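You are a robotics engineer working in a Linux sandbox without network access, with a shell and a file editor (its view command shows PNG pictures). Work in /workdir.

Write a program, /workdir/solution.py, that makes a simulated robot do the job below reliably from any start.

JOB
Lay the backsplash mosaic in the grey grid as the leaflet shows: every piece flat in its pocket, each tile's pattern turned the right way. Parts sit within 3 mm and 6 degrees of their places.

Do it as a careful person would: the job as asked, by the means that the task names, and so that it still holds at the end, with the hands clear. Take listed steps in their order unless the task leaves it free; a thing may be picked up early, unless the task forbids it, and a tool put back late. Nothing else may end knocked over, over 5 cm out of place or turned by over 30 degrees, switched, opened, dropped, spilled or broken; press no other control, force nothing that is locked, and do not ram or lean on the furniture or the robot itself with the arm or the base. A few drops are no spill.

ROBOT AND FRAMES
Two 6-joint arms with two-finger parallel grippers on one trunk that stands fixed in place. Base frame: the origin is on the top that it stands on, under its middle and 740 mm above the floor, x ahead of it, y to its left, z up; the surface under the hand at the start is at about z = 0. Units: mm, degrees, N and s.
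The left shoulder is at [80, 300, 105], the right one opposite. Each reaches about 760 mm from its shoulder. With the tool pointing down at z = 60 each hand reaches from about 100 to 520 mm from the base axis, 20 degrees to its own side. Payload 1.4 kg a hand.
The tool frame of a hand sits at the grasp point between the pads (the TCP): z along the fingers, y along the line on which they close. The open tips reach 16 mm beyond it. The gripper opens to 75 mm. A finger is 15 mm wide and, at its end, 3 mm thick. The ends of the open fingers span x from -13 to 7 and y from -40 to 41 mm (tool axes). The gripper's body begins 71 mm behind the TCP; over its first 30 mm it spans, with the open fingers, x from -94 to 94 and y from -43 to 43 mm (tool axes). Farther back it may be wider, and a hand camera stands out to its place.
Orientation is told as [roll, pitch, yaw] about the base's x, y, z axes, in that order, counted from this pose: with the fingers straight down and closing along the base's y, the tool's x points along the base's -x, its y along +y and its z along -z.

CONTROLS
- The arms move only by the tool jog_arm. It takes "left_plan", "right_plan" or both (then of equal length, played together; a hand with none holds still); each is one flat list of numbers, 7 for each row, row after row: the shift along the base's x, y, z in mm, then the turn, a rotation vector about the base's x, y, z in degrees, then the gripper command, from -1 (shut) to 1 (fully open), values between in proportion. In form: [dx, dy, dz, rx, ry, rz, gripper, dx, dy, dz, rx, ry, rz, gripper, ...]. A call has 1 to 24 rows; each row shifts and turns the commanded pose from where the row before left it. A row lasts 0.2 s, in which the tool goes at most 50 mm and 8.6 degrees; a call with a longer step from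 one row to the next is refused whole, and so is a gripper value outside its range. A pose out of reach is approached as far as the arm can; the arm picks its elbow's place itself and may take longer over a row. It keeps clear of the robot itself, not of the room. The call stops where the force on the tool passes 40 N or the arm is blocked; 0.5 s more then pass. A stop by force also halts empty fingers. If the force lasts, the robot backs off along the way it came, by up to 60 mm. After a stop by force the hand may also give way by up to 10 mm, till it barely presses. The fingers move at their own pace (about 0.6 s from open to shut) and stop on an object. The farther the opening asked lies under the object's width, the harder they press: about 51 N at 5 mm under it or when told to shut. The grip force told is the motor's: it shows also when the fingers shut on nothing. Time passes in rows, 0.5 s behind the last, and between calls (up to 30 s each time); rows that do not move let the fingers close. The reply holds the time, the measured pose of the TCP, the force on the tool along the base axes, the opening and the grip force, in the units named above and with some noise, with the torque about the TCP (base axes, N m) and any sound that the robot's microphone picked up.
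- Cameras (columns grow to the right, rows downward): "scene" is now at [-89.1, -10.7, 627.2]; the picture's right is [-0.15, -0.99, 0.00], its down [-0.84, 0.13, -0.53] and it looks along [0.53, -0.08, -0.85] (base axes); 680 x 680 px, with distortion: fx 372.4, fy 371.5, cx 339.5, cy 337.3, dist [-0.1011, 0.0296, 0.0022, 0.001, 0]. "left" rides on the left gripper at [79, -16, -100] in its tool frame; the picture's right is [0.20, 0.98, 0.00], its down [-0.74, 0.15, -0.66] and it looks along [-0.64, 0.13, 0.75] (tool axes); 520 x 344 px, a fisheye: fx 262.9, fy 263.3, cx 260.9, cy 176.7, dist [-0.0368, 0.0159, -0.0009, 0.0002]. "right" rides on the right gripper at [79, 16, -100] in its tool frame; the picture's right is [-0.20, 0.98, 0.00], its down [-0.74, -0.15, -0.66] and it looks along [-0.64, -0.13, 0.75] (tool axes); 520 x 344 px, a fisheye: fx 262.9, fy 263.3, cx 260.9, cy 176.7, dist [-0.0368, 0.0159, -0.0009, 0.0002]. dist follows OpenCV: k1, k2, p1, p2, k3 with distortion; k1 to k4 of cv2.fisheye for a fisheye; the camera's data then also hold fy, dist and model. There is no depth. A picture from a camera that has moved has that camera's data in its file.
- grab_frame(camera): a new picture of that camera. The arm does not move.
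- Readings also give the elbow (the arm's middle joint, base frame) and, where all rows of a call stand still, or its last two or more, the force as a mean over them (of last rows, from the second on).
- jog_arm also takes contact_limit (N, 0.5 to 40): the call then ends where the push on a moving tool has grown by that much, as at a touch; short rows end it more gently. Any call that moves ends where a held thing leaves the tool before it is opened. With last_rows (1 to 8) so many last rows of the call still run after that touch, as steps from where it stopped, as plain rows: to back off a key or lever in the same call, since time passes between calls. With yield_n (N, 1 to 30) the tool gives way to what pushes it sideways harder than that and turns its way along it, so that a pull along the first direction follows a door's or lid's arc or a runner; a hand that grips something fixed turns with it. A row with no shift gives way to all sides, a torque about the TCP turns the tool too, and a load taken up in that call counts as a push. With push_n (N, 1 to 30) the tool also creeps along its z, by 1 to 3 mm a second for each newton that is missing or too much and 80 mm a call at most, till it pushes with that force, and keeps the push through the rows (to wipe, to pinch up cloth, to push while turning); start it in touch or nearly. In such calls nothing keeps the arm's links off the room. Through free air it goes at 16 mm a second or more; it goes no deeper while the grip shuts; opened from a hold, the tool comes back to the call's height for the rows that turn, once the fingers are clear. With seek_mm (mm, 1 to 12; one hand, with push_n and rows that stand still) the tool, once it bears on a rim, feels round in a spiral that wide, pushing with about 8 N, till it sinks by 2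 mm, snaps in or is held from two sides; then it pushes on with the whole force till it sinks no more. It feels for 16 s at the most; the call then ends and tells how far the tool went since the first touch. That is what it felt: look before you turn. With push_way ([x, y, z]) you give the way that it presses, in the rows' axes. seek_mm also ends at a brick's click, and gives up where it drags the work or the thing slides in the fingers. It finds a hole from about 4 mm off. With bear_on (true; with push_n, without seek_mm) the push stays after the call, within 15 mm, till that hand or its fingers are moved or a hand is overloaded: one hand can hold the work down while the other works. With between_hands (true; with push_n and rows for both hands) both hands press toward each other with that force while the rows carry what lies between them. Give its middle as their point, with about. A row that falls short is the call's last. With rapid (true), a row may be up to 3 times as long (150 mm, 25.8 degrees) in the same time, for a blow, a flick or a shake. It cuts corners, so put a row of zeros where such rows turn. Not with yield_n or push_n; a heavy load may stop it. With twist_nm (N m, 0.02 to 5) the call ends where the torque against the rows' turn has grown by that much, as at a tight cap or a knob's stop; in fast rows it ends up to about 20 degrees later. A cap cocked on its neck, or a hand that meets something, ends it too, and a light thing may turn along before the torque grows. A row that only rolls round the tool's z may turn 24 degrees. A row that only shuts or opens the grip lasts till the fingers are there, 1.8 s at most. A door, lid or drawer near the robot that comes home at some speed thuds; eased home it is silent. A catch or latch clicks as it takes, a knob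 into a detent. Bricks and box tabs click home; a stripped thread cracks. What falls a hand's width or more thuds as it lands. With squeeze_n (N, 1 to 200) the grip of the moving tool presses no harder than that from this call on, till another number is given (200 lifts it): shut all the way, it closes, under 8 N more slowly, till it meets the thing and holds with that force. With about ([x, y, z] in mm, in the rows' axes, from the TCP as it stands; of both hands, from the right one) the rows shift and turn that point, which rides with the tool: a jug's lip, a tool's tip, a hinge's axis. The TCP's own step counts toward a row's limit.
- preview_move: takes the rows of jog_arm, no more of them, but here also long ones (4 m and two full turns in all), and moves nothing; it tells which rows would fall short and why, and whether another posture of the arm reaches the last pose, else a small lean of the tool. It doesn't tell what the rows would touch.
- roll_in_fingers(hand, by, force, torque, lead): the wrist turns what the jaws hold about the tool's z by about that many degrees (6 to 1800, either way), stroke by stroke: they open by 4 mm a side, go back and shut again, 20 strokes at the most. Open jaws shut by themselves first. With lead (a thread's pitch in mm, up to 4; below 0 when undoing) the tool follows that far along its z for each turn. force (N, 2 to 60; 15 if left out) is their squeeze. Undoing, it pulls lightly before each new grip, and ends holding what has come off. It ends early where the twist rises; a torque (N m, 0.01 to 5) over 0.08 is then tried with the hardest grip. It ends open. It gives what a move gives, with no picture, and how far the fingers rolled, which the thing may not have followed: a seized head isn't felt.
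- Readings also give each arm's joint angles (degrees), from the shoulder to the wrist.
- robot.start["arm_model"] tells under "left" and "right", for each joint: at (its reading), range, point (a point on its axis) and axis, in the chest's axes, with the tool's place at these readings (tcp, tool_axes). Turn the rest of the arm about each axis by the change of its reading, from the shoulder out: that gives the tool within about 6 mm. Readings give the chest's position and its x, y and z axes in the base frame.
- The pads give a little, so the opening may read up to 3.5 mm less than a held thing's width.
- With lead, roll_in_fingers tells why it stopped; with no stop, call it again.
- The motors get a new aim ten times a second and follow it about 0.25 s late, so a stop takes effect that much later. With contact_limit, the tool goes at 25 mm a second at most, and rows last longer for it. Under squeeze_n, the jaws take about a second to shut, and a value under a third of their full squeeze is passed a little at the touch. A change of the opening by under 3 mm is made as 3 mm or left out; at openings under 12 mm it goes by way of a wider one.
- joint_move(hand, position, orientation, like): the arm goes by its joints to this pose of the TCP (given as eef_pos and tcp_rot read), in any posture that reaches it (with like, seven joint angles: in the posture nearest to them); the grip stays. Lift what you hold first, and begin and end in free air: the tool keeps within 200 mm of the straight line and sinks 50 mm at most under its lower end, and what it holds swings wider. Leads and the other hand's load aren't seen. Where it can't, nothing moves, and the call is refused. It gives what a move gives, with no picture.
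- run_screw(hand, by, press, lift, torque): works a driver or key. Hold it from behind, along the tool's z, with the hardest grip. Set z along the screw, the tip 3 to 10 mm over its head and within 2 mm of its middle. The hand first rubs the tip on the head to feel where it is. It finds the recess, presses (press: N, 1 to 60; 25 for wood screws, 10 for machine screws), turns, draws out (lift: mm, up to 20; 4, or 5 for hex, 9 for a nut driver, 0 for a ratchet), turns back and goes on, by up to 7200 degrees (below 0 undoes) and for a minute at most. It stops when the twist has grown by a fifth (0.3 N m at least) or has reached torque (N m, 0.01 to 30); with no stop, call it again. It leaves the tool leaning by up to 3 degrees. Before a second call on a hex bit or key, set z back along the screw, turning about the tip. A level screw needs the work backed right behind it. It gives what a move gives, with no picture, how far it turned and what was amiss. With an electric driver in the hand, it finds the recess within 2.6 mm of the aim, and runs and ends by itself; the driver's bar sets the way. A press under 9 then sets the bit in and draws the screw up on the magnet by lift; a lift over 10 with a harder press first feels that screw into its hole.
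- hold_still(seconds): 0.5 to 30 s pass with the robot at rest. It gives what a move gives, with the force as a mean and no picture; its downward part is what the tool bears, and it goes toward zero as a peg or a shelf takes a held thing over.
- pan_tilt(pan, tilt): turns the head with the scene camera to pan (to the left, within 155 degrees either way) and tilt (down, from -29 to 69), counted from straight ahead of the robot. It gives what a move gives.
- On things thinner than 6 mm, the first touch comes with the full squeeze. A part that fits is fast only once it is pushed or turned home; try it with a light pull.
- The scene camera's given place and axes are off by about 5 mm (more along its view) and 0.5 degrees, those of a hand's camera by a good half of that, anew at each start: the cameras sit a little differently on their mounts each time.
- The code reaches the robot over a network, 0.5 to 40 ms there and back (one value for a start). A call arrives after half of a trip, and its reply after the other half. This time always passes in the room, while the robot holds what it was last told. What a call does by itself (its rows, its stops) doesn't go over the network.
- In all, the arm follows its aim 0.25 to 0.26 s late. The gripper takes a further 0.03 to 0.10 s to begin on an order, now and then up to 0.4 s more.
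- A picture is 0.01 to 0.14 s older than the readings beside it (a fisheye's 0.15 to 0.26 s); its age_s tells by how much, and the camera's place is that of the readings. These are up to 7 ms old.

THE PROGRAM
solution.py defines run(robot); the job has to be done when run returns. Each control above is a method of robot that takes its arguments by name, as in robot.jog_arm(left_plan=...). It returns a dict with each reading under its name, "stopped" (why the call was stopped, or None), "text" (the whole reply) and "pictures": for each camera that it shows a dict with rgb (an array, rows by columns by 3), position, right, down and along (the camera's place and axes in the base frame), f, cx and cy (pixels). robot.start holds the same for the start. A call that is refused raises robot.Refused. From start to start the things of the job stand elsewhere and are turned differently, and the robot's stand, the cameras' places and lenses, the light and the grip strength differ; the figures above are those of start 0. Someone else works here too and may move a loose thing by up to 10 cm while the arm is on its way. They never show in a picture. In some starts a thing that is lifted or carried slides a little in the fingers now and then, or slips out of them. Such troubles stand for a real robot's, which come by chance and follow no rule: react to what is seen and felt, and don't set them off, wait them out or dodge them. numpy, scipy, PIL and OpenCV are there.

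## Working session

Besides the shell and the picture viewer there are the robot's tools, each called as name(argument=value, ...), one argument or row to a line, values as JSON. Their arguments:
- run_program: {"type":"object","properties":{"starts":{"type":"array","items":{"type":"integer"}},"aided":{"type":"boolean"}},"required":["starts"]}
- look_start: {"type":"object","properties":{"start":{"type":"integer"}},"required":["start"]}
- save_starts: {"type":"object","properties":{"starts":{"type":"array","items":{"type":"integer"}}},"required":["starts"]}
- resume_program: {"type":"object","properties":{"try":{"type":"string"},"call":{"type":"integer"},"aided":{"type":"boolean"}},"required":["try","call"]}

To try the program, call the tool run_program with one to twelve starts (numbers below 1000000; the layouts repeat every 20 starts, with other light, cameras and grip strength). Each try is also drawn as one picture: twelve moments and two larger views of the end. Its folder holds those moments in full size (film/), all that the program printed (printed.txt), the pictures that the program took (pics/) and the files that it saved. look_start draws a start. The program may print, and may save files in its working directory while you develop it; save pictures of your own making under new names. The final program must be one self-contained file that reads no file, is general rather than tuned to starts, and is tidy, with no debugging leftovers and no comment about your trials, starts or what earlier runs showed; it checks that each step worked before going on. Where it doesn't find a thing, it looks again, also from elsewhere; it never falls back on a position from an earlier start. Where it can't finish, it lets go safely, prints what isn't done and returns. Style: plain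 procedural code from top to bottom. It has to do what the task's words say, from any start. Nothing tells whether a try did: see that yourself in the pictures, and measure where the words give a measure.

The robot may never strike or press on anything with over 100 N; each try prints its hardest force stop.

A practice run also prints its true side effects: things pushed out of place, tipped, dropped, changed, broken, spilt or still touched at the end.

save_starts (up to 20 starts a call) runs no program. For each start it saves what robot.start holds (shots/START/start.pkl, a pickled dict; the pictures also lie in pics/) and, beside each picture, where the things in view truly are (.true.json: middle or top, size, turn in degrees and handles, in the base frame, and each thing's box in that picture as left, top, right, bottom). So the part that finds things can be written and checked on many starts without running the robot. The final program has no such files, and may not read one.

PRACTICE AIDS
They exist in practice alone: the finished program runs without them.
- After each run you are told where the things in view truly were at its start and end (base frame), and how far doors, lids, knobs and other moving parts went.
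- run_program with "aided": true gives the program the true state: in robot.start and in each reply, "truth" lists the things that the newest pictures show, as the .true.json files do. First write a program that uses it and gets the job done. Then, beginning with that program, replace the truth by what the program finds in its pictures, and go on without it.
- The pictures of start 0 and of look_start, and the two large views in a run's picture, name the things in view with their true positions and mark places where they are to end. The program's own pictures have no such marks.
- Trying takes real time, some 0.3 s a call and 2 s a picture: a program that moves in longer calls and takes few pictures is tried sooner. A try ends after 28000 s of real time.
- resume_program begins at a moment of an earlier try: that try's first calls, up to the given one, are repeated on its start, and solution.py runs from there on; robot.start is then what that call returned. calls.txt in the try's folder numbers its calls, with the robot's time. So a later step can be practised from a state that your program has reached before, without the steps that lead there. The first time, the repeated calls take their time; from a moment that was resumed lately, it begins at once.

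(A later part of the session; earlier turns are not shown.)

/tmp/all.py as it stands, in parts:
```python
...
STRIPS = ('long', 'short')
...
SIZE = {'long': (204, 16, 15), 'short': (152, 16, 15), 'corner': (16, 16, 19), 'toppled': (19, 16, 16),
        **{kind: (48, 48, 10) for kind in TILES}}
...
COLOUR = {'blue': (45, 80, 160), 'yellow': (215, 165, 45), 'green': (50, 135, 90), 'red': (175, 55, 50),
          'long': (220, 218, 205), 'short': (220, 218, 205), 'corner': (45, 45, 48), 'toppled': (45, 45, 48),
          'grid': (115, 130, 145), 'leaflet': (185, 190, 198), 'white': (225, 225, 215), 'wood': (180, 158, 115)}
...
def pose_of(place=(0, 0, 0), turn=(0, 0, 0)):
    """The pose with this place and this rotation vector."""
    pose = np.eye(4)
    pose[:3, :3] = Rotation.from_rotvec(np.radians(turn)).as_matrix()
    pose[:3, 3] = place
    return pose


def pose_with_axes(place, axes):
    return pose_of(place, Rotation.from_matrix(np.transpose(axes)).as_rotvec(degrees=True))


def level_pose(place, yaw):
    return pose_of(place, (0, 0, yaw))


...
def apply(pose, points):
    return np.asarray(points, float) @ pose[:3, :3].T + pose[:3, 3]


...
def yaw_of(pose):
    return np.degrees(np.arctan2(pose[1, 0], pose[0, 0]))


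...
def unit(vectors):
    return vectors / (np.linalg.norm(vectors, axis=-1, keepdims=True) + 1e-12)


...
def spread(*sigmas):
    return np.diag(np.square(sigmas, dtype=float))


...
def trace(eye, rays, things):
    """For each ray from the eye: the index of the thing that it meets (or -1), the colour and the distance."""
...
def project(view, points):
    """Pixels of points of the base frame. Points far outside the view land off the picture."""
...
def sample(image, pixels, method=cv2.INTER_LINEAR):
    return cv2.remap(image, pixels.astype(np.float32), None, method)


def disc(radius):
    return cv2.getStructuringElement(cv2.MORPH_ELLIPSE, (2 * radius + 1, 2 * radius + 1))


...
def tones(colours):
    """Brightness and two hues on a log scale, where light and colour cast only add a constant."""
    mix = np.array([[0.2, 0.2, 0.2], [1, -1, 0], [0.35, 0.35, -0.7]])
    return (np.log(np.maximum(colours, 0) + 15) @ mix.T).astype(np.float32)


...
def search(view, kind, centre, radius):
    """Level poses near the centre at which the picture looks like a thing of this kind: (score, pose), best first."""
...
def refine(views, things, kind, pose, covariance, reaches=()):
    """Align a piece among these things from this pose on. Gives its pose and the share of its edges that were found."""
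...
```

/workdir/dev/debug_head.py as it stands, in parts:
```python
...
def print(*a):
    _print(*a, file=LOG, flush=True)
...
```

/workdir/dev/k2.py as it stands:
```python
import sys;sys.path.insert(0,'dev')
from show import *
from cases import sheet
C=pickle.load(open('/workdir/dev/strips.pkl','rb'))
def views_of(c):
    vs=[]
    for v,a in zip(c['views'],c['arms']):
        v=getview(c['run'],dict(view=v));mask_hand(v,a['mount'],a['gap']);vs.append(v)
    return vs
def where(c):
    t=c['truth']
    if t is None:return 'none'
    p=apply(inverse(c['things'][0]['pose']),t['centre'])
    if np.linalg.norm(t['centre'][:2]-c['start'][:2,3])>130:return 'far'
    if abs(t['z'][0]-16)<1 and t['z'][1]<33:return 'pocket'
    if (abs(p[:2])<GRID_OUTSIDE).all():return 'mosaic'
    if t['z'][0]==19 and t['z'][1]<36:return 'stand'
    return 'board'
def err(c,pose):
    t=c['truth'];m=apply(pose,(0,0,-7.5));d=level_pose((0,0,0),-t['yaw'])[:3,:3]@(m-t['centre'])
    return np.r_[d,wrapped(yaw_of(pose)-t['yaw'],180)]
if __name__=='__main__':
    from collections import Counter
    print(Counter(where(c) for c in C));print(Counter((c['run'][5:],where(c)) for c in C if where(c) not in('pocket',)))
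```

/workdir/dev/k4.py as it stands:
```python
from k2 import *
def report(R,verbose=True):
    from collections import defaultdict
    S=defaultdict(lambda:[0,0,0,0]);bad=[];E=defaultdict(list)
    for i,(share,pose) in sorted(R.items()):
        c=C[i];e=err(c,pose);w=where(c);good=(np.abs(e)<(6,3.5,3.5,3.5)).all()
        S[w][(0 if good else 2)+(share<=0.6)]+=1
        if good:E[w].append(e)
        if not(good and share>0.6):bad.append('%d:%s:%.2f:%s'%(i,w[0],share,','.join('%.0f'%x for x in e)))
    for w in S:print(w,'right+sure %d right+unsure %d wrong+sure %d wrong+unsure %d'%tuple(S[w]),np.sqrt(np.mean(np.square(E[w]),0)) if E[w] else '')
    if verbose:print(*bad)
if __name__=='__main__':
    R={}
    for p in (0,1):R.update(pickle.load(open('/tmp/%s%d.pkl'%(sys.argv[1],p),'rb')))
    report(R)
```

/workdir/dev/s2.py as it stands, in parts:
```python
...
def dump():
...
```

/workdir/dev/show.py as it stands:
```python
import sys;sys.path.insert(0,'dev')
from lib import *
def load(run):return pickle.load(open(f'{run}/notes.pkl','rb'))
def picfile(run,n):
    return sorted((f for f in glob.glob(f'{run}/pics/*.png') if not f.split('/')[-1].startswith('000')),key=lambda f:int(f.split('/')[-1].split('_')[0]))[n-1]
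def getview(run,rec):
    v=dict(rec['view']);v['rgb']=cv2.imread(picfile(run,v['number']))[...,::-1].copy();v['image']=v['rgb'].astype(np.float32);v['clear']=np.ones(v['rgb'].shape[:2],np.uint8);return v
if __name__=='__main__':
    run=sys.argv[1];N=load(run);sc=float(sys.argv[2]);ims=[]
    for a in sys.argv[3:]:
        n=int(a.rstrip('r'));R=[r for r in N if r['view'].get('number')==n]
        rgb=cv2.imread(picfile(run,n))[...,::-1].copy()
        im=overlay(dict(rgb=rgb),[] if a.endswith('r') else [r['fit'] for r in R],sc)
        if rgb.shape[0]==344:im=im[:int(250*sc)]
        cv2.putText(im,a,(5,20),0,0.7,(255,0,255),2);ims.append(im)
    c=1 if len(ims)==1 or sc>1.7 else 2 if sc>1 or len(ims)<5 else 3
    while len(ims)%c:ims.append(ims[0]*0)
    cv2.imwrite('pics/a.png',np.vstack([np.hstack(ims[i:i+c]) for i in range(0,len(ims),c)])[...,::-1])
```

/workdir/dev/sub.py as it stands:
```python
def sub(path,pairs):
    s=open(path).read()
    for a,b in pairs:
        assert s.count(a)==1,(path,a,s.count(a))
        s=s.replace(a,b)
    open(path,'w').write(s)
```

View /workdir/pics/a.png

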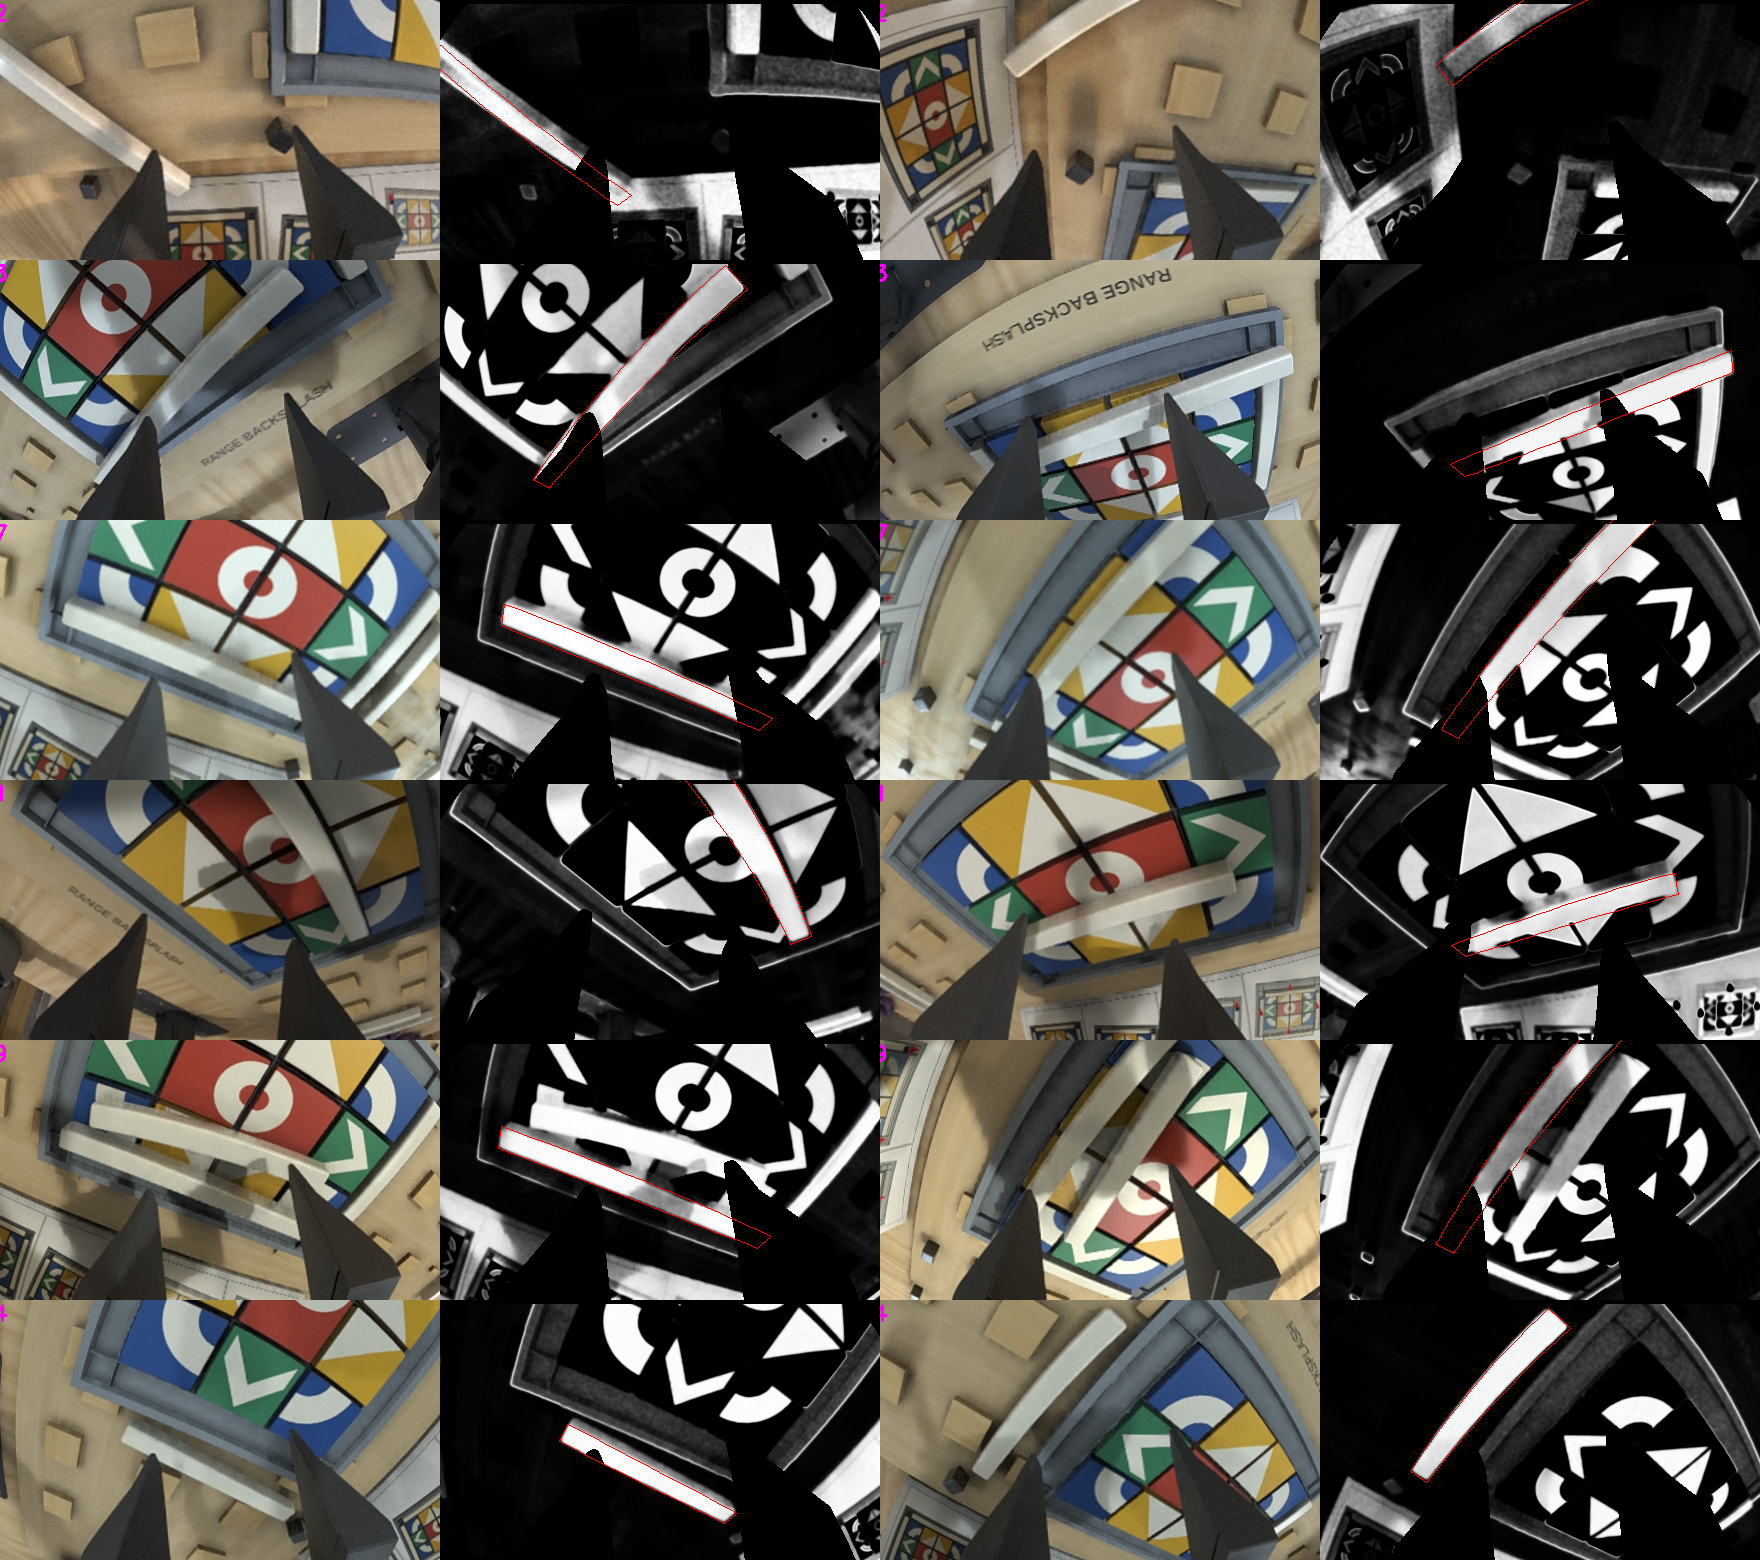

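```bash
cd /workdir; cat > dev/k6.py <<'E'
from k2 import *
from k4 import report
import time
def pixel_rays(view, step):
    pixels = np.mgrid[:view['clear'].shape[0]:step, :view['clear'].shape[1]:step].reshape(2, -1).T[:, ::-1]
    flat = (pixels - (view['cx'], view['cy'])) / (view['f'], view['fy'])
    angles, k = np.linspace(0, 1.5, 60), view['dist']
    angle = np.interp(np.hypot(*flat.T), angles * np.polyval([k[3], k[2], k[1], k[0], 1], angles ** 2), angles)
    return np.c_[unit(flat) * np.sin(angle)[:, None], np.cos(angle)] @ view['pose'][:3, :3].T

def white_map(view, things):
    rays, seen = pixel_rays(view, 2), tones(cv2.GaussianBlur(view['image'], None, 0.8))
    who, colour, _ = trace(view['pose'][:3, 3], rays, things)
    usable = (view['clear'][::2, ::2].ravel() > 0) & (who != 1) & (rays[:, 2] < -0.4)
    off = seen - np.median((seen[::2, ::2].reshape(-1, 3) - tones(colour))[usable], axis=0) - tones(np.array(COLOUR['long']))
    off[..., 0] = np.minimum(off[..., 0], 0)
    white = np.exp(-0.5 * (((off - (0, 0, 0.02)) / (0.35, 0.06, 0.07)) ** 2).sum(2))
    known = (colour[:, 2] > 190) | np.isin(who, [i for i, thing in enumerate(things) if thing['kind'] in STRIPS])
    known = cv2.resize(cv2.dilate(known.astype(np.float32).reshape(-1, len(white[0, ::2])), disc(1)), white.shape[::-1])
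    white = np.clip(white / 0.6, 0, 1)
    return (np.stack([white * (1 - known), 1 - white, np.ones_like(white)], -1) * view['clear'][..., None]).astype(np.float32)

def strip_parts(views, kind, turns, places, n=24):
    length, width, height = SIZE[kind]
    along = (np.arange(n) + 0.5) / n - 0.5
    rows = [(y, -0.3) for y in (-6, -2, 2, 6)] + [(s * 8, z) for s in (-1, 1) for z in (-4, -11)]
    points = np.array([[(x * length, y, z) for x in along] for y, z in rows]).reshape(-1, 3)
    normals = np.array([(0, 0, 1)] * 4 + [(0, -1, 0)] * 2 + [(0, 1, 0)] * 2) * np.array([1] * 4 + [1.9] * 4)[:, None]
    world = (points @ turns.transpose(0, 2, 1) + places[:, None]).astype(np.float32)
    top = side = 0
    for view in views:
        sight = unit(view['pose'][:3, 3] - places)
        facing = np.maximum(np.einsum('kij,ri,kj->kr', turns.transpose(0, 2, 1), normals, sight), 0) if 0 else np.maximum((normals @ turns.transpose(0, 2, 1) * sight[:, None]).sum(2), 0)
        values = sample(view['white'], project(view, world)).reshape(len(places), 8, n, 3).mean(2) * facing[..., None] / 4 / len(views)
        top, side = top + values[:, :4].sum(1), side + values[:, 4:].sum(1)
    return top, side

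PEN=float(os.environ.get('PEN',1.0)) if (os:=__import__('os')) else 0
SW=float(os.environ.get('SW',0.7));SP=float(os.environ.get('SP',0.1))
def strip_scores(views, kind, turns, places, n=24):
    top, side = strip_parts(views, kind, turns, places, n)
    return top[:, 0] - PEN * top[:, 1] + SW * side[:, 0] - SP * side[:, 1]

def find_strip(views, things, kind, pose):
    random = np.random.default_rng(0)
    views = [dict(view, white=white_map(view, things)) for view in views]
    def poses_of(x):
        return Rotation.from_euler('yz', x[:, 3:], degrees=True).as_matrix(), x[:, :3]
    start = np.r_[pose[:3, 3], 0, yaw_of(pose)]
    tries = start + random.normal(size=(6000, 5)) * (60, 60, 0, 4, 50) * np.linspace(0, 1.2, 6000)[:, None] ** 0.7
    tries[:, 2] = random.uniform(24, 46, len(tries))
    kept, scores = np.zeros((0, 5)), []
    for step in range(12):
        turns, places = poses_of(tries)
        tries[:, 2] = np.maximum(tries[:, 2], 14)
        scores = np.r_[scores, strip_scores(views, kind, turns, places, 10 if step == 0 else 34) - 0.1*(step==0)]
        best = np.argsort(-scores)[:int(3 + 40 * 0.7 ** step)]
        kept, scores = np.vstack([kept, tries])[best], scores[best]
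        tries = random.choice(kept, 300)
        change = random.normal(size=(300, 5)) * (16, 4, 4, 4, 4) * 0.76 ** step
        tries = tries + np.c_[np.einsum('kij,kj->ki', poses_of(tries)[0], change[:, :3]), change[:, 3:]]
    turns, places = poses_of(kept[:1])
    return pose_with_axes(places[0], turns[0].T), scores[0], strip_parts(views, kind, turns, places, 34), views

if __name__=='__main__':
    part=int(sys.argv[1]);R={};X={};t=time.time()
    for i,c in enumerate(C):
        if i%2!=part:continue
        if where(c)=='pocket' and i%6>1:continue
        vs=views_of(c);pose,score,parts,wv=find_strip(vs,c['things'],c['kind'],c['start'])
        p2,share=refine(vs,c['things'],c['kind'],pose,spread(1.5,1.5,1.5,1.5,1.5,1),(3,2,2))
        X[i]=(pose,score,parts,p2,share,strip_scores(wv,c['kind'],p2[None,:3,:3],p2[None,:3,3],34)[0])
    print((time.time()-t)/len(X));pickle.dump(X,open('/tmp/new%d.pkl'%part,'wb'))
E
cat > dev/k7.py <<'E'
from k4 import *
X={}
for p in (0,1):X.update(pickle.load(open('/tmp/new%d.pkl'%p,'rb')))
ok={i:x for i,x in X.items() if where(C[i])!='none'}
report({i:(x[1]+0.4,x[0]) for i,x in ok.items()})
report({i:(x[1]+0.4,x[3]) for i,x in ok.items()},False)
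for w in ('pocket','stand','mosaic','board','far'):
    a=np.array([(x[1],x[4],x[5]-x[1],x[2][0][0,0]/x[2][0][0,2],x[2][0][0,1]/x[2][0][0,2],x[2][0][0,2]) for i,x in ok.items() if where(C[i])==w])
    print(w,*np.percentile(a,[0,10,50,100],axis=0).T)
E
export OMP_NUM_THREADS=1; time (python3 dev/k6.py 0 & python3 dev/k6.py 1; wait); python3 dev/k7.py
```

```text
0.5715669046748768
0.5654118001461029
pocket right+sure 44 right+unsure 0 wrong+sure 2 wrong+unsure 0 [1.94 0.83 1.06 0.42]
stand right+sure 26 right+unsure 0 wrong+sure 12 wrong+unsure 0 [1.66 1.19 2.23 0.42]
mosaic right+sure 45 right+unsure 0 wrong+sure 31 wrong+unsure 0 [2.11 0.79 1.46 0.57]
far right+sure 0 right+unsure 0 wrong+sure 5 wrong+unsure 8 
board right+sure 50 right+unsure 0 wrong+sure 6 wrong+unsure 0 [1.11 0.9  1.51 0.43]
21:f:0.51:-98,430,-11,-89 22:f:0.49:-279,461,4,90 23:f:0.50:-244,561,7,79 24:f:0.46:-266,454,-1,85 25:f:0.46:-265,456,2,86 27:f:0.61:-98,424,-11,-89 49:p:1.37:0,2,-4,-1 73:f:0.46:266,517,-19,-6 127:s:1.22:1,1,-9,-1 132:b:0.87:-6,-5,-5,2 135:b:1.04:-14,-2,-2,1 137:m:0.72:-27,-0,-3,0 151:m:0.81:0,-1,-4,-1 155:m:0.75:7,-0,-2,-0 172:m:0.85:2,0,-5,1 179:m:0.72:-21,0,-3,-0 191:m:0.85:-25,0,-2,-0 196:m:0.65:-10,0,-0,1 197:m:0.87:-1,1,-4,-0 198:p:1.21:-0,9,-12,0 200:m:0.85:2,1,-4,-0 205:m:0.69:-26,-0,-1,0 217:m:0.97:-21,-0,-1,-0 220:m:0.81:-2,-5,-6,-0 221:m:0.88:6,-0,-2,-1 222:m:1.01:-5,-2,-10,-0 223:m:0.80:-27,1,-3,-2 224:m:0.82:15,-18,-29,-0 225:f:0.68:-11,-22,-12,3 226:f:0.70:-7,-30,-18,8 227:f:0.51:81,332,-12,22 228:f:0.67:-12,-42,-24,12 229:f:0.62:3,-35,-29,15 233:m:0.72:6,-2,-1,-0 236:m:0.83:1,1,-11,-0 240:m:0.89:0,1,-4,-0 242:m:0.89:-1,-0,-4,0 252:m:0.90:1,-0,-4,-1 254:f:0.53:392,-8,-8,-90 255:m:0.81:-16,-1,3,0 256:m:0.75:-21,2,-3,-3 257:m:0.80:-32,1,4,-0 258:m:0.90:-17,11,-17,-7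 261:m:0.89:-13,-1,-1,0 264:m:0.89:-15,0,-1,0 271:m:0.83:-9,1,-3,-1 272:m:0.88:-3,-1,-4,-1 278:b:1.29:1,2,-13,-0 280:b:1.27:-0,1,-8,0 283:b:1.04:-7,1,-0,0 284:s:1.15:3,3,-6,-0 286:s:1.16:-1,2,-4,-0 288:s:1.16:-1,3,-6,-0 290:s:1.17:3,3,-5,-0 292:s:1.17:-0,3,-5,-1 296:s:1.16:1,3,-5,-0 298:s:1.16:0,3,-5,-0 300:s:1.15:-1,3,-5,-0 302:s:1.16:3,2,-5,-1 304:s:1.15:-1,2,-4,-1 306:s:1.15:2,2,-4,-1 310:b:1.09:-2,-4,-5,1 315:m:0.87:1,2,-5,-0 316:m:0.84:3,-1,-5,1
pocket right+sure 45 right+unsure 0 wrong+sure 1 wrong+unsure 0 [0.59 0.59 0.61 0.18]
stand right+sure 38 right+unsure 0 wrong+sure 0 wrong+unsure 0 [1.48 0.58 0.78 0.25]
mosaic right+sure 57 right+unsure 0 wrong+sure 19 wrong+unsure 0 [0.94 0.55 0.74 0.33]
far right+sure 0 right+unsure 0 wrong+sure 5 wrong+unsure 8 
board right+sure 52 right+unsure 0 wrong+sure 4 wrong+unsure 0 [0.58 0.57 0.5  0.31]
pocket [0.59 0.75 0.86 0.98] [0.45 0.9  0.97 1.  ] [-0.07 -0.04 -0.02 -0.01] [0.94 0.98 0.99 1.  ] [0.   0.   0.   0.06] [0.51 0.7  0.79 0.86]
stand [0.46 0.69 0.76 0.89] [0.63 0.77 0.84 0.99] [-0.07 -0.06 -0.03 -0.01] [0.86 0.99 1.   1.  ] [0.   0.   0.   0.14] [0.45 0.67 0.71 0.8 ]
mosaic [0.23 0.31 0.45 0.93] [0.44 0.61 0.85 1.  ] [-0.1  -0.05 -0.02 -0.  ] [0.33 0.42 0.6  1.  ] [0.   0.   0.   0.29] [0.4  0.53 0.71 0.83]
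board [0.45 0.59 0.73 0.95] [0.54 0.73 0.92 1.  ] [-0.08 -0.04 -0.02 -0.  ] [0.84 0.85 0.99 1.  ] [0.   0.   0.01 0.09] [0.43 0.54 0.77 0.85]
far [0.06 0.06 0.11 0.3 ] [0.33 0.42 0.53 0.91] [-0.04 -0.03 -0.01 -0.  ] [0.19 0.28 0.85 0.99] [0.   0.01 0.13 0.45] [0.04 0.04 0.19 0.8 ]
real	1m8.387s
user	2m4.784s
sys	0m5.817s
```

```bash
cd /workdir; python3 - <<'E'
import sys;sys.path.insert(0,'dev')
from sub import sub
sub('dev/k6.py',[("        sight = unit(view['pose'][:3, 3] - places)\n","        sight = view['pose'][:3, 3] - places\n        sight = sight / sight[:, 2:] * ((view['pose'][2, 3] - 30) / sight[:, 2:]) ** 2\n"),
("        X[i]=(pose,","        tp=level_pose(c['truth']['centre']+(0,0,7.5),c['truth']['yaw']) if c['truth'] else pose\n        X[i]=(pose,"),
(",34)[0])\n",",34)[0],strip_scores(wv,c['kind'],tp[None,:3,:3],tp[None,:3,3],34)[0])\n")])
sub('dev/k7.py',[("report({i:(x[1]+0.4,x[0]) for i,x in ok.items()})\nreport({i:(x[1]+0.4,x[3]) for i,x in ok.items()},False)","report({i:(x[1]+0.4,x[0]) for i,x in ok.items()},False)\nreport({i:(x[1]+0.4,x[3]) for i,x in ok.items()})\nprint(*['%d:%.2f/%.2f'%(i,x[1],x[6]) for i,x in sorted(ok.items()) if where(C[i])!='far' and not (np.abs(err(C[i],x[3]))<(6,3.5,3.5,3.5)).all()])")])
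E
export OMP_NUM_THREADS=1; (python3 dev/k6.py 0 & python3 dev/k6.py 1; wait); python3 dev/k7.py
```

```text
0.5846871137619019
0.5706251859664917
pocket right+sure 41 right+unsure 0 wrong+sure 5 wrong+unsure 0 [1.29 0.68 1.09 0.15]
stand right+sure 38 right+unsure 0 wrong+sure 0 wrong+unsure 0 [1.51 0.63 1.24 0.54]
mosaic right+sure 66 right+unsure 0 wrong+sure 10 wrong+unsure 0 [1.83 0.64 1.01 0.54]
far right+sure 0 right+unsure 0 wrong+sure 10 wrong+unsure 3 
board right+sure 54 right+unsure 0 wrong+sure 2 wrong+unsure 0 [1.04 0.71 0.84 0.44]
pocket right+sure 46 right+unsure 0 wrong+sure 0 wrong+unsure 0 [0.72 0.6  0.69 0.14]
stand right+sure 38 right+unsure 0 wrong+sure 0 wrong+unsure 0 [1.53 0.52 0.59 0.21]
mosaic right+sure 66 right+unsure 0 wrong+sure 10 wrong+unsure 0 [0.98 0.53 0.67 0.32]
far right+sure 0 right+unsure 0 wrong+sure 10 wrong+unsure 3 
board right+sure 54 right+unsure 0 wrong+sure 2 wrong+unsure 0 [0.53 0.6  0.43 0.33]
21:f:0.63:-246,607,14,83 22:f:0.63:-286,456,19,66 23:f:0.73:-230,564,23,72 24:f:0.50:-270,450,6,82 25:f:0.51:-272,440,15,75 27:f:0.88:-231,563,23,76 73:f:0.75:290,488,15,-50 132:b:1.00:-16,1,4,-1 137:m:0.82:-10,-0,-1,0 203:b:1.32:15,-72,9,-0 219:m:1.01:-2,2,10,2 220:m:1.25:-1,3,4,2 223:m:5.92:235,-43,33,39 225:f:0.94:-6,-7,-3,8 226:f:1.04:-1,-3,-0,8 227:f:0.83:-12,4,15,-11 228:f:0.95:1,-6,-3,2 229:f:0.72:-40,6,5,-23 236:m:0.97:-2,1,-10,0 254:f:0.57:390,-9,-6,89 255:m:1.11:-27,-0,6,-0 256:m:1.44:-25,4,-1,-4 257:m:1.02:-31,0,6,-0 258:m:1.13:-22,-1,6,-0 314:m:0.95:-6,-2,1,0
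132:0.60/0.46 137:0.42/0.37 203:0.92/0.88 219:0.61/0.49 220:0.85/0.71 223:5.52/0.62 236:0.57/0.30 255:0.71/0.40 256:1.04/0.60 257:0.62/0.39 258:0.73/0.35 314:0.55/0.52
pocket [0.84 0.92 1.05 1.14] [0.48 0.89 0.98 1.  ] [-0.13 -0.06 -0.04 -0.01] [0.92 0.95 0.99 1.  ] [0.   0.   0.01 0.08] [0.84 0.84 0.95 1.04]
stand [0.65 0.87 1.   1.19] [0.69 0.74 0.85 0.98] [-0.04 -0.03 -0.02  0.  ] [0.84 0.98 0.99 1.  ] [0.   0.   0.01 0.16] [0.78 0.85 0.96 0.99]
mosaic [0.38 0.45 0.66 5.52] [0.47 0.63 0.86 1.  ] [-0.1  -0.07 -0.03  0.  ] [0.29 0.42 0.61 1.  ] [0.   0.   0.01 0.28] [0.76 0.93 1.   2.74]
board [0.57 0.72 0.86 1.15] [0.67 0.75 0.92 1.  ] [-0.09 -0.03 -0.03  0.  ] [0.83 0.84 0.99 1.  ] [0.   0.01 0.01 0.09] [0.53 0.71 0.87 1.08]
far [0.1  0.12 0.33 0.64] [0.28 0.34 0.54 0.91] [-0.11 -0.06 -0.01 -0.  ] [0.06 0.22 0.8  0.98] [0.01 0.02 0.12 0.28] [0.07 0.09 0.34 2.23]
```

```bash
cd /workdir; cat > dev/k8.py <<'E'
from k6 import *
X={}
for p in (0,1):X.update(pickle.load(open('/tmp/new%d.pkl'%p,'rb')))
ims=[]
for i in map(int,sys.argv[1:]):
    c=C[i];row=[];t=c['truth'];L=SIZE[c['kind']][0]/2;print(i,c['run'],c['kind'],t['tilt'],t['z'],t['centre'],c['start'][:3,3],[v['located'] for v in c['views']])
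    for v in (views_of(c)*2)[:3]:
        W=white_map(v,c['things']);im=(0.55*v['rgb']+np.stack([0*W[...,0],W[...,0]*110,0*W[...,0]],-1)).astype(np.uint8)
        for P,col in ((level_pose(t['centre']+(0,0,7.5),t['yaw']),(255,0,0)),(X[i][3],(255,255,0))):
            pts=project(v,apply(P,[(x,8,0) for x in np.linspace(-L,L,20)]+[(x,-8,0) for x in np.linspace(L,-L,20)]))
            cv2.polylines(im,[pts.round().astype(np.int32)],True,col,1)
        cv2.putText(im,str(i),(5,20),0,0.7,(255,0,255),2);row.append(im[:250])
    ims.append(np.hstack(row))
cv2.imwrite('pics/a.png',np.vstack(ims)[...,::-1])
E
python3 dev/k8.py 132 137 203 219 236
```

```text
132 runs/023_start80 long 5 [10.0, 40.0] [ 383.12 -322.69   25.  ] [ 403.87 -228.25   34.  ] [True, True, True]
137 runs/023_start80 long 90 [26.0, 42.0] [233.19 -60.22  34.  ] [237.2  -63.21  41.  ] [True, True, True]
203 runs/023_start86 short 0 [12.0, 27.0] [ 305.85 -440.08   20.  ] [ 306.13 -439.99   26.6 ] [True, True, False]
219 runs/023_start87 long 2 [26.0, 46.0] [353.1  -96.52  36.  ] [ 351.74 -168.73   41.61] [True, True, True]
236 runs/023_start87 long 1 [16.0, 35.0] [379.11 -99.42  26.  ] [375.99 -79.9   24.08] [True, True, True]
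```

View /workdir/pics/a.png

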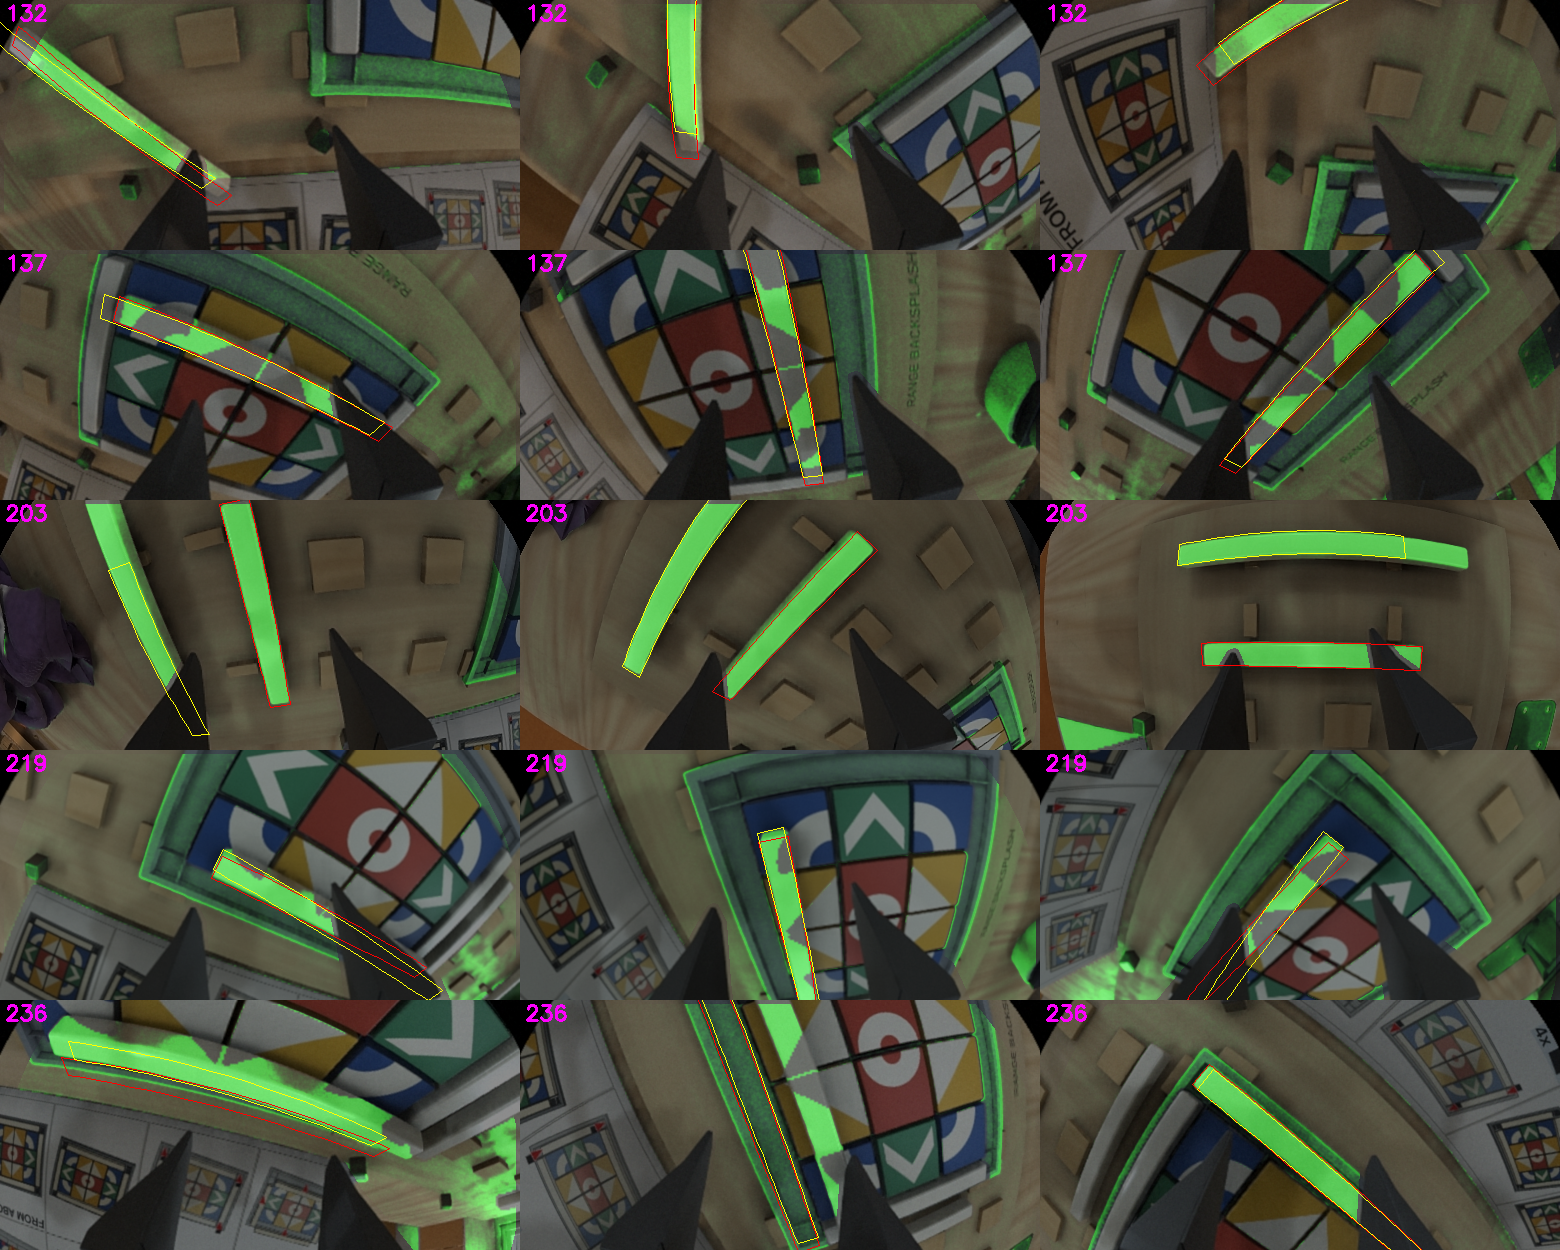

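```bash
cd /workdir; cat > dev/k6.py <<'E'
from k2 import *
from k4 import report
import time,os
def pixel_rays(view):
    """The lines of sight of every other pixel of a fisheye picture."""
    rows, columns = np.indices(view['clear'].shape)[:, ::2, ::2]
    flat = np.stack([(columns - view['cx']) / view['f'], (rows - view['cy']) / view['fy']], -1)
    angles, k = np.linspace(0, 1.5, 60), view['dist']
    angle = np.interp(np.linalg.norm(flat, axis=2), angles * np.polyval([*k[3::-1], 1], angles ** 2), angles)
    return np.dstack([unit(flat) * np.sin(angle)[..., None], np.cos(angle)]) @ view['pose'][:3, :3].T

def whiteness(view, things):
    """Two maps of a hand's picture: what is white though none of these things is white there, and what isn't white."""
    rays, seen = pixel_rays(view), tones(cv2.GaussianBlur(view['image'], None, 0.8))
    who, colour, _ = (a.reshape(*rays.shape[:2], -1) for a in trace(view['pose'][:3, 3], rays.reshape(-1, 3), things))
    ground = (view['clear'][::2, ::2] > 0) & (who[..., 0] != 1) & (rays[..., 2] < -0.4)
    off = seen - np.median((seen[::2, ::2] - tones(colour))[ground], axis=0) - tones(np.array(COLOUR['long']))
    off = (np.minimum(off, (0, np.inf, np.inf)) - (0, 0, 0.02)) / (0.35, 0.06, 0.07)
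    white = np.clip(2.5 * np.exp(-0.5 * (off ** 2).sum(2)) - 0.5, 0, 1)
    known = (colour[..., 2] > 190) | np.isin(who[..., 0], [i for i, t in enumerate(things) if t['kind'] in STRIPS])
    known = cv2.resize(cv2.dilate(known.astype(np.float32), disc(1)), white.shape[::-1])
    return (np.dstack([white * (1 - known), 1 - white]) * view['clear'][..., None]).astype(np.float32)

def strip_scores(views, kind, turns, places, count):
    """How much of the unexplained white a strip covers at each of these poses, less what speaks against it."""
    along = ((np.arange(count) + 0.5) / count - 0.5) * SIZE[kind][0]
    beyond = np.sign(along) * (SIZE[kind][0] / 2 + 12) + 0.25 * along
    # Rows of points along the top, the sides and beyond the ends: x, y, z, normal, and the worth of either map.
    rows = [(along, y, -0.3, (0, 0, 1), (0.25, -0.25)) for y in (-6, -2, 2, 6)] + [(beyond, 0, -3, (0, 0, 1), (-0.3, 0))]
    rows += [(along, 8 * side, z, (0, side, 0), (0.33, -0.05)) for side in (-1, 1) for z in (-4, -11)]
    points = np.array([(x, row[1], row[2]) for row in rows for x in row[0]]) @ turns.transpose(0, 2, 1) + places[:, None]
    normals, worth = np.array([row[3] for row in rows]) @ turns.transpose(0, 2, 1), np.array([row[4] for row in rows])
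    total = 0
    for view in views:
        sight = view['pose'][:3, 3] - places
        # Each face counts by the area that it hides of the ground.
        sight = sight / sight[:, 2:] * ((view['pose'][2, 3] - 30) / sight[:, 2:]) ** 2
        values = sample(view['white'], project(view, points)).reshape(len(places), -1, count, 2).mean(2)
        total = total + ((values * worth).sum(2) * np.maximum((normals * sight[:, None]).sum(2), 0)).sum(1)
    return total / len(views)

def find_strip(views, things, kind, pose):
    """The pose at which a strip best explains the white in the pictures, and its score, by a random search."""
    random, start = np.random.default_rng(0), np.r_[pose[:3, 3], 0, yaw_of(pose)]
    views = [dict(view, white=whiteness(view, things)) for view in views]
    tries = start + random.normal(size=(5000, 5)) * (60, 60, 0, 4, 50) * np.linspace(0, 1.2, 5000)[:, None] ** 0.7
    tries[:, 2] = random.uniform(24, 46, len(tries))
    kept, scores = np.zeros((0, 5)), []
    for step in range(14):
        tries[:, 2:4] = np.clip(tries[:, 2:4], (15, -20), (52, 20))
        turns = Rotation.from_euler('yz', tries[:, 3:], degrees=True).as_matrix()
        unlikely = 0.0004 * np.linalg.norm((tries - start)[:, :2], axis=1) + 0.003 * np.abs(tries[:, 3]) + 0.1 * (step == 0)
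        scores = np.r_[scores, strip_scores(views, kind, turns, tries[:, :3], 50 if step else 10) - unlikely]
        best = np.argsort(-scores)[:int(2 + 40 * 0.7 ** step)]
        kept, scores = np.vstack([kept, tries])[best], scores[best]
        tries, change = random.choice(kept, 240), random.normal(size=(240, 5)) * (14, 4, 4, 4, 4) * 0.78 ** step
        change[:40] = np.outer(np.linspace(-30, 30, 40) * 0.85 ** step, (1, 0, 0, 0, 0))
        tries = tries + np.c_[Rotation.from_euler('yz', tries[:, 3:], degrees=True).apply(change[:, :3]), change[:, 3:]]
    return level_pose(kept[0, :3], kept[0, 4]) @ pose_of(turn=(0, kept[0, 3], 0)), scores[0], views

if __name__=='__main__':
    part=int(sys.argv[1]);R={};X={};t=time.time()
    for i,c in enumerate(C):
        if i%2!=part:continue
        vs=views_of(c);pose,score,wv=find_strip(vs,c['things'],c['kind'],c['start'])
        p2,share=refine(vs,c['things'],c['kind'],pose,spread(1.5,1.5,1.5,1.5,1.5,1),(3,2,2))
        tp=level_pose(c['truth']['centre']+(0,0,7.5),c['truth']['yaw']) if c['truth'] else pose
        sc=lambda p:strip_scores(wv,c['kind'],p[None,:3,:3],p[None,:3,3],50)[0]
        X[i]=(pose,score,None,p2,share,sc(p2),sc(tp))
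    print((time.time()-t)/len(X));pickle.dump(X,open('/tmp/new%d.pkl'%part,'wb'))
E
python3 - <<'E'
import sys;sys.path.insert(0,'dev')
from sub import sub
sub('dev/k7.py',[("x[5]-x[1],x[2][0][0,0]/x[2][0][0,2],x[2][0][0,1]/x[2][0][0,2],x[2][0][0,2])","x[5]-x[1])")])
sub('dev/k8.py',[("white_map","whiteness")])
E
export OMP_NUM_THREADS=1; (python3 dev/k6.py 0 & python3 dev/k6.py 1; wait); python3 dev/k7.py
```

```text
0.7155025350222798
0.7291261130159006
pocket right+sure 133 right+unsure 0 wrong+sure 1 wrong+unsure 0 [1.12 0.61 1.03 0.21]
stand right+sure 36 right+unsure 0 wrong+sure 2 wrong+unsure 0 [1.06 0.76 1.38 0.35]
mosaic right+sure 65 right+unsure 0 wrong+sure 11 wrong+unsure 0 [1.22 0.6  1.07 0.44]
far right+sure 0 right+unsure 0 wrong+sure 4 wrong+unsure 9 
board right+sure 55 right+unsure 0 wrong+sure 1 wrong+unsure 0 [0.77 0.82 0.81 0.43]
pocket right+sure 134 right+unsure 0 wrong+sure 0 wrong+unsure 0 [0.68 0.55 0.51 0.15]
stand right+sure 36 right+unsure 0 wrong+sure 2 wrong+unsure 0 [1.31 0.51 0.52 0.27]
mosaic right+sure 66 right+unsure 0 wrong+sure 10 wrong+unsure 0 [0.59 0.62 0.87 0.33]
far right+sure 0 right+unsure 0 wrong+sure 4 wrong+unsure 9 
board right+sure 55 right+unsure 0 wrong+sure 1 wrong+unsure 0 [0.49 0.6  0.45 0.32]
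21:f:0.45:-253,594,8,-81 22:f:0.50:-264,453,18,81 23:f:0.51:-204,555,18,59 24:f:0.37:-239,507,-20,-61 25:f:0.38:-237,504,-20,-62 27:f:0.50:-253,456,-1,-79 73:f:0.45:253,522,-15,-8 132:b:0.89:-16,0,2,-0 219:m:0.92:-1,2,8,2 223:m:1.94:300,-84,3,-70 224:m:1.12:7,-1,-0,-0 225:f:0.76:-2,-8,-3,5 226:f:0.92:-1,-0,1,5 227:f:0.67:19,-13,9,32 228:f:0.77:-3,-10,-4,8 229:f:0.59:31,7,8,6 233:m:1.04:-7,-2,-1,1 234:m:0.61:48,-0,4,-1 236:m:0.97:3,30,13,2 254:f:0.54:391,2,-6,89 255:m:1.02:-7,-0,1,-0 256:m:1.36:-26,3,-1,-3 257:m:0.93:-28,0,5,-0 258:m:1.01:-25,-0,5,-1 266:s:1.93:-198,255,17,-21 268:s:2.07:-228,261,18,-28
132:0.49/0.40 219:0.52/0.48 223:1.54/0.60 224:0.72/0.71 233:0.64/0.56 234:0.21/0.38 236:0.57/0.03 255:0.62/0.35 256:0.96/0.46 257:0.53/0.30 258:0.61/0.25 266:1.53/0.75 268:1.67/0.71
pocket [0.75 0.84 0.98 1.09] [0.61 0.91 0.98 1.  ] [-0.19 -0.05 -0.04 -0.01]
stand [0.51 0.87 0.91 1.67] [0.31 0.7  0.84 0.98] [-0.08 -0.07 -0.03  0.15]
mosaic [0.21 0.41 0.63 1.54] [0.47 0.68 0.86 1.  ] [-0.14 -0.07 -0.02  0.09]
board [0.43 0.62 0.78 1.1 ] [0.68 0.73 0.92 1.  ] [-0.13 -0.04 -0.02  0.04]
far [-0.03 -0.01  0.11  0.52] [0.18 0.35 0.66 0.96] [-0.06 -0.03  0.05  0.11]
```

```bash
cd /workdir; python3 - <<'E'
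import sys;sys.path.insert(0,'dev')
from sub import sub
sub('dev/k6.py',[("np.maximum((normals * sight[:, None]).sum(2), 0)","np.clip((normals * sight[:, None]).sum(2), 0, [9] * 5 + [0.8] * 4)")])
E
export OMP_NUM_THREADS=1; (python3 dev/k6.py 0 & python3 dev/k6.py 1; wait); python3 dev/k7.py | tail -12; python3 dev/k8.py 22 27 73 224 234
```

```text
0.7102230164989736
0.7179555772985302
pocket right+sure 134 right+unsure 0 wrong+sure 0 wrong+unsure 0 [0.7  0.55 0.51 0.14]
stand right+sure 38 right+unsure 0 wrong+sure 0 wrong+unsure 0 [1.29 0.51 0.52 0.26]
mosaic right+sure 67 right+unsure 0 wrong+sure 9 wrong+unsure 0 [0.73 0.56 0.74 0.32]
far right+sure 2 right+unsure 0 wrong+sure 1 wrong+unsure 10 [3.06 1.14 1.67 0.31]
board right+sure 55 right+unsure 0 wrong+sure 1 wrong+unsure 0 [0.48 0.6  0.45 0.32]
21:f:0.42:-271,591,-1,-69 22:f:0.41:-268,494,-19,-49 23:f:0.42:-197,556,18,65 24:f:0.37:-240,508,-20,-62 25:f:0.38:-237,504,-20,-62 27:f:0.33:34,476,17,-17 73:f:0.53:267,506,18,-45 132:b:0.88:-16,-0,1,-0 219:m:0.92:-1,2,8,2 223:m:1.03:307,-51,-2,-22 227:f:0.44:154,264,9,-29 228:f:0.71:1,8,7,6 229:f:0.58:33,7,8,6 233:m:1.03:-8,-1,1,-0 234:m:0.61:48,-0,4,-1 236:m:0.88:3,30,13,2 254:f:0.54:391,2,-6,89 255:m:1.02:-6,-0,1,-0 256:m:1.12:-13,2,-2,-4 257:m:0.93:-28,0,5,-0 258:m:1.01:-25,-0,5,-1
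132:0.48/0.40 219:0.52/0.48 223:0.63/0.54 233:0.63/0.54 234:0.21/0.38 236:0.48/-0.13 255:0.62/0.35 256:0.72/0.19 257:0.53/0.30 258:0.61/0.25
pocket [0.75 0.84 0.98 1.09] [0.61 0.91 0.98 1.  ] [-0.19 -0.05 -0.04  0.  ]
stand [0.51 0.79 0.91 1.07] [0.7  0.72 0.84 0.98] [-0.08 -0.08 -0.03  0.01]
mosaic [0.21 0.4  0.63 1.15] [0.51 0.69 0.86 1.  ] [-0.14 -0.06 -0.02  0.1 ]
board [0.44 0.62 0.78 1.1 ] [0.68 0.73 0.92 1.  ] [-0.13 -0.04 -0.02  0.03]
far [-0.07 -0.03  0.04  0.42] [0.   0.32 0.48 1.  ] [0.01 0.02 0.07 0.11]
22 runs/020_start3 long 0 [19.0, 34.0] [ 285.04 -513.28   27.  ] [179.27 -68.93  26.93] [True, True, True]
27 runs/020_start3 long 0 [19.0, 34.0] [ 285.04 -513.28   27.  ] [ 182.51 -146.72   32.25] [True, True]
73 runs/022_start61 short 0 [19.0, 34.0] [ 282.08 -511.5    27.  ] [483.5   48.32  34.  ] [True, False, False]
224 runs/023_start87 long 1 [26.0, 46.0] [358.11 -98.5   36.  ] [471.6  -76.48   7.05] [True, True, True]
234 runs/023_start87 long 2 [26.0, 46.0] [352.1  -96.53  36.  ] [ 468.84 -101.13   10.09] [True, True, True]
```

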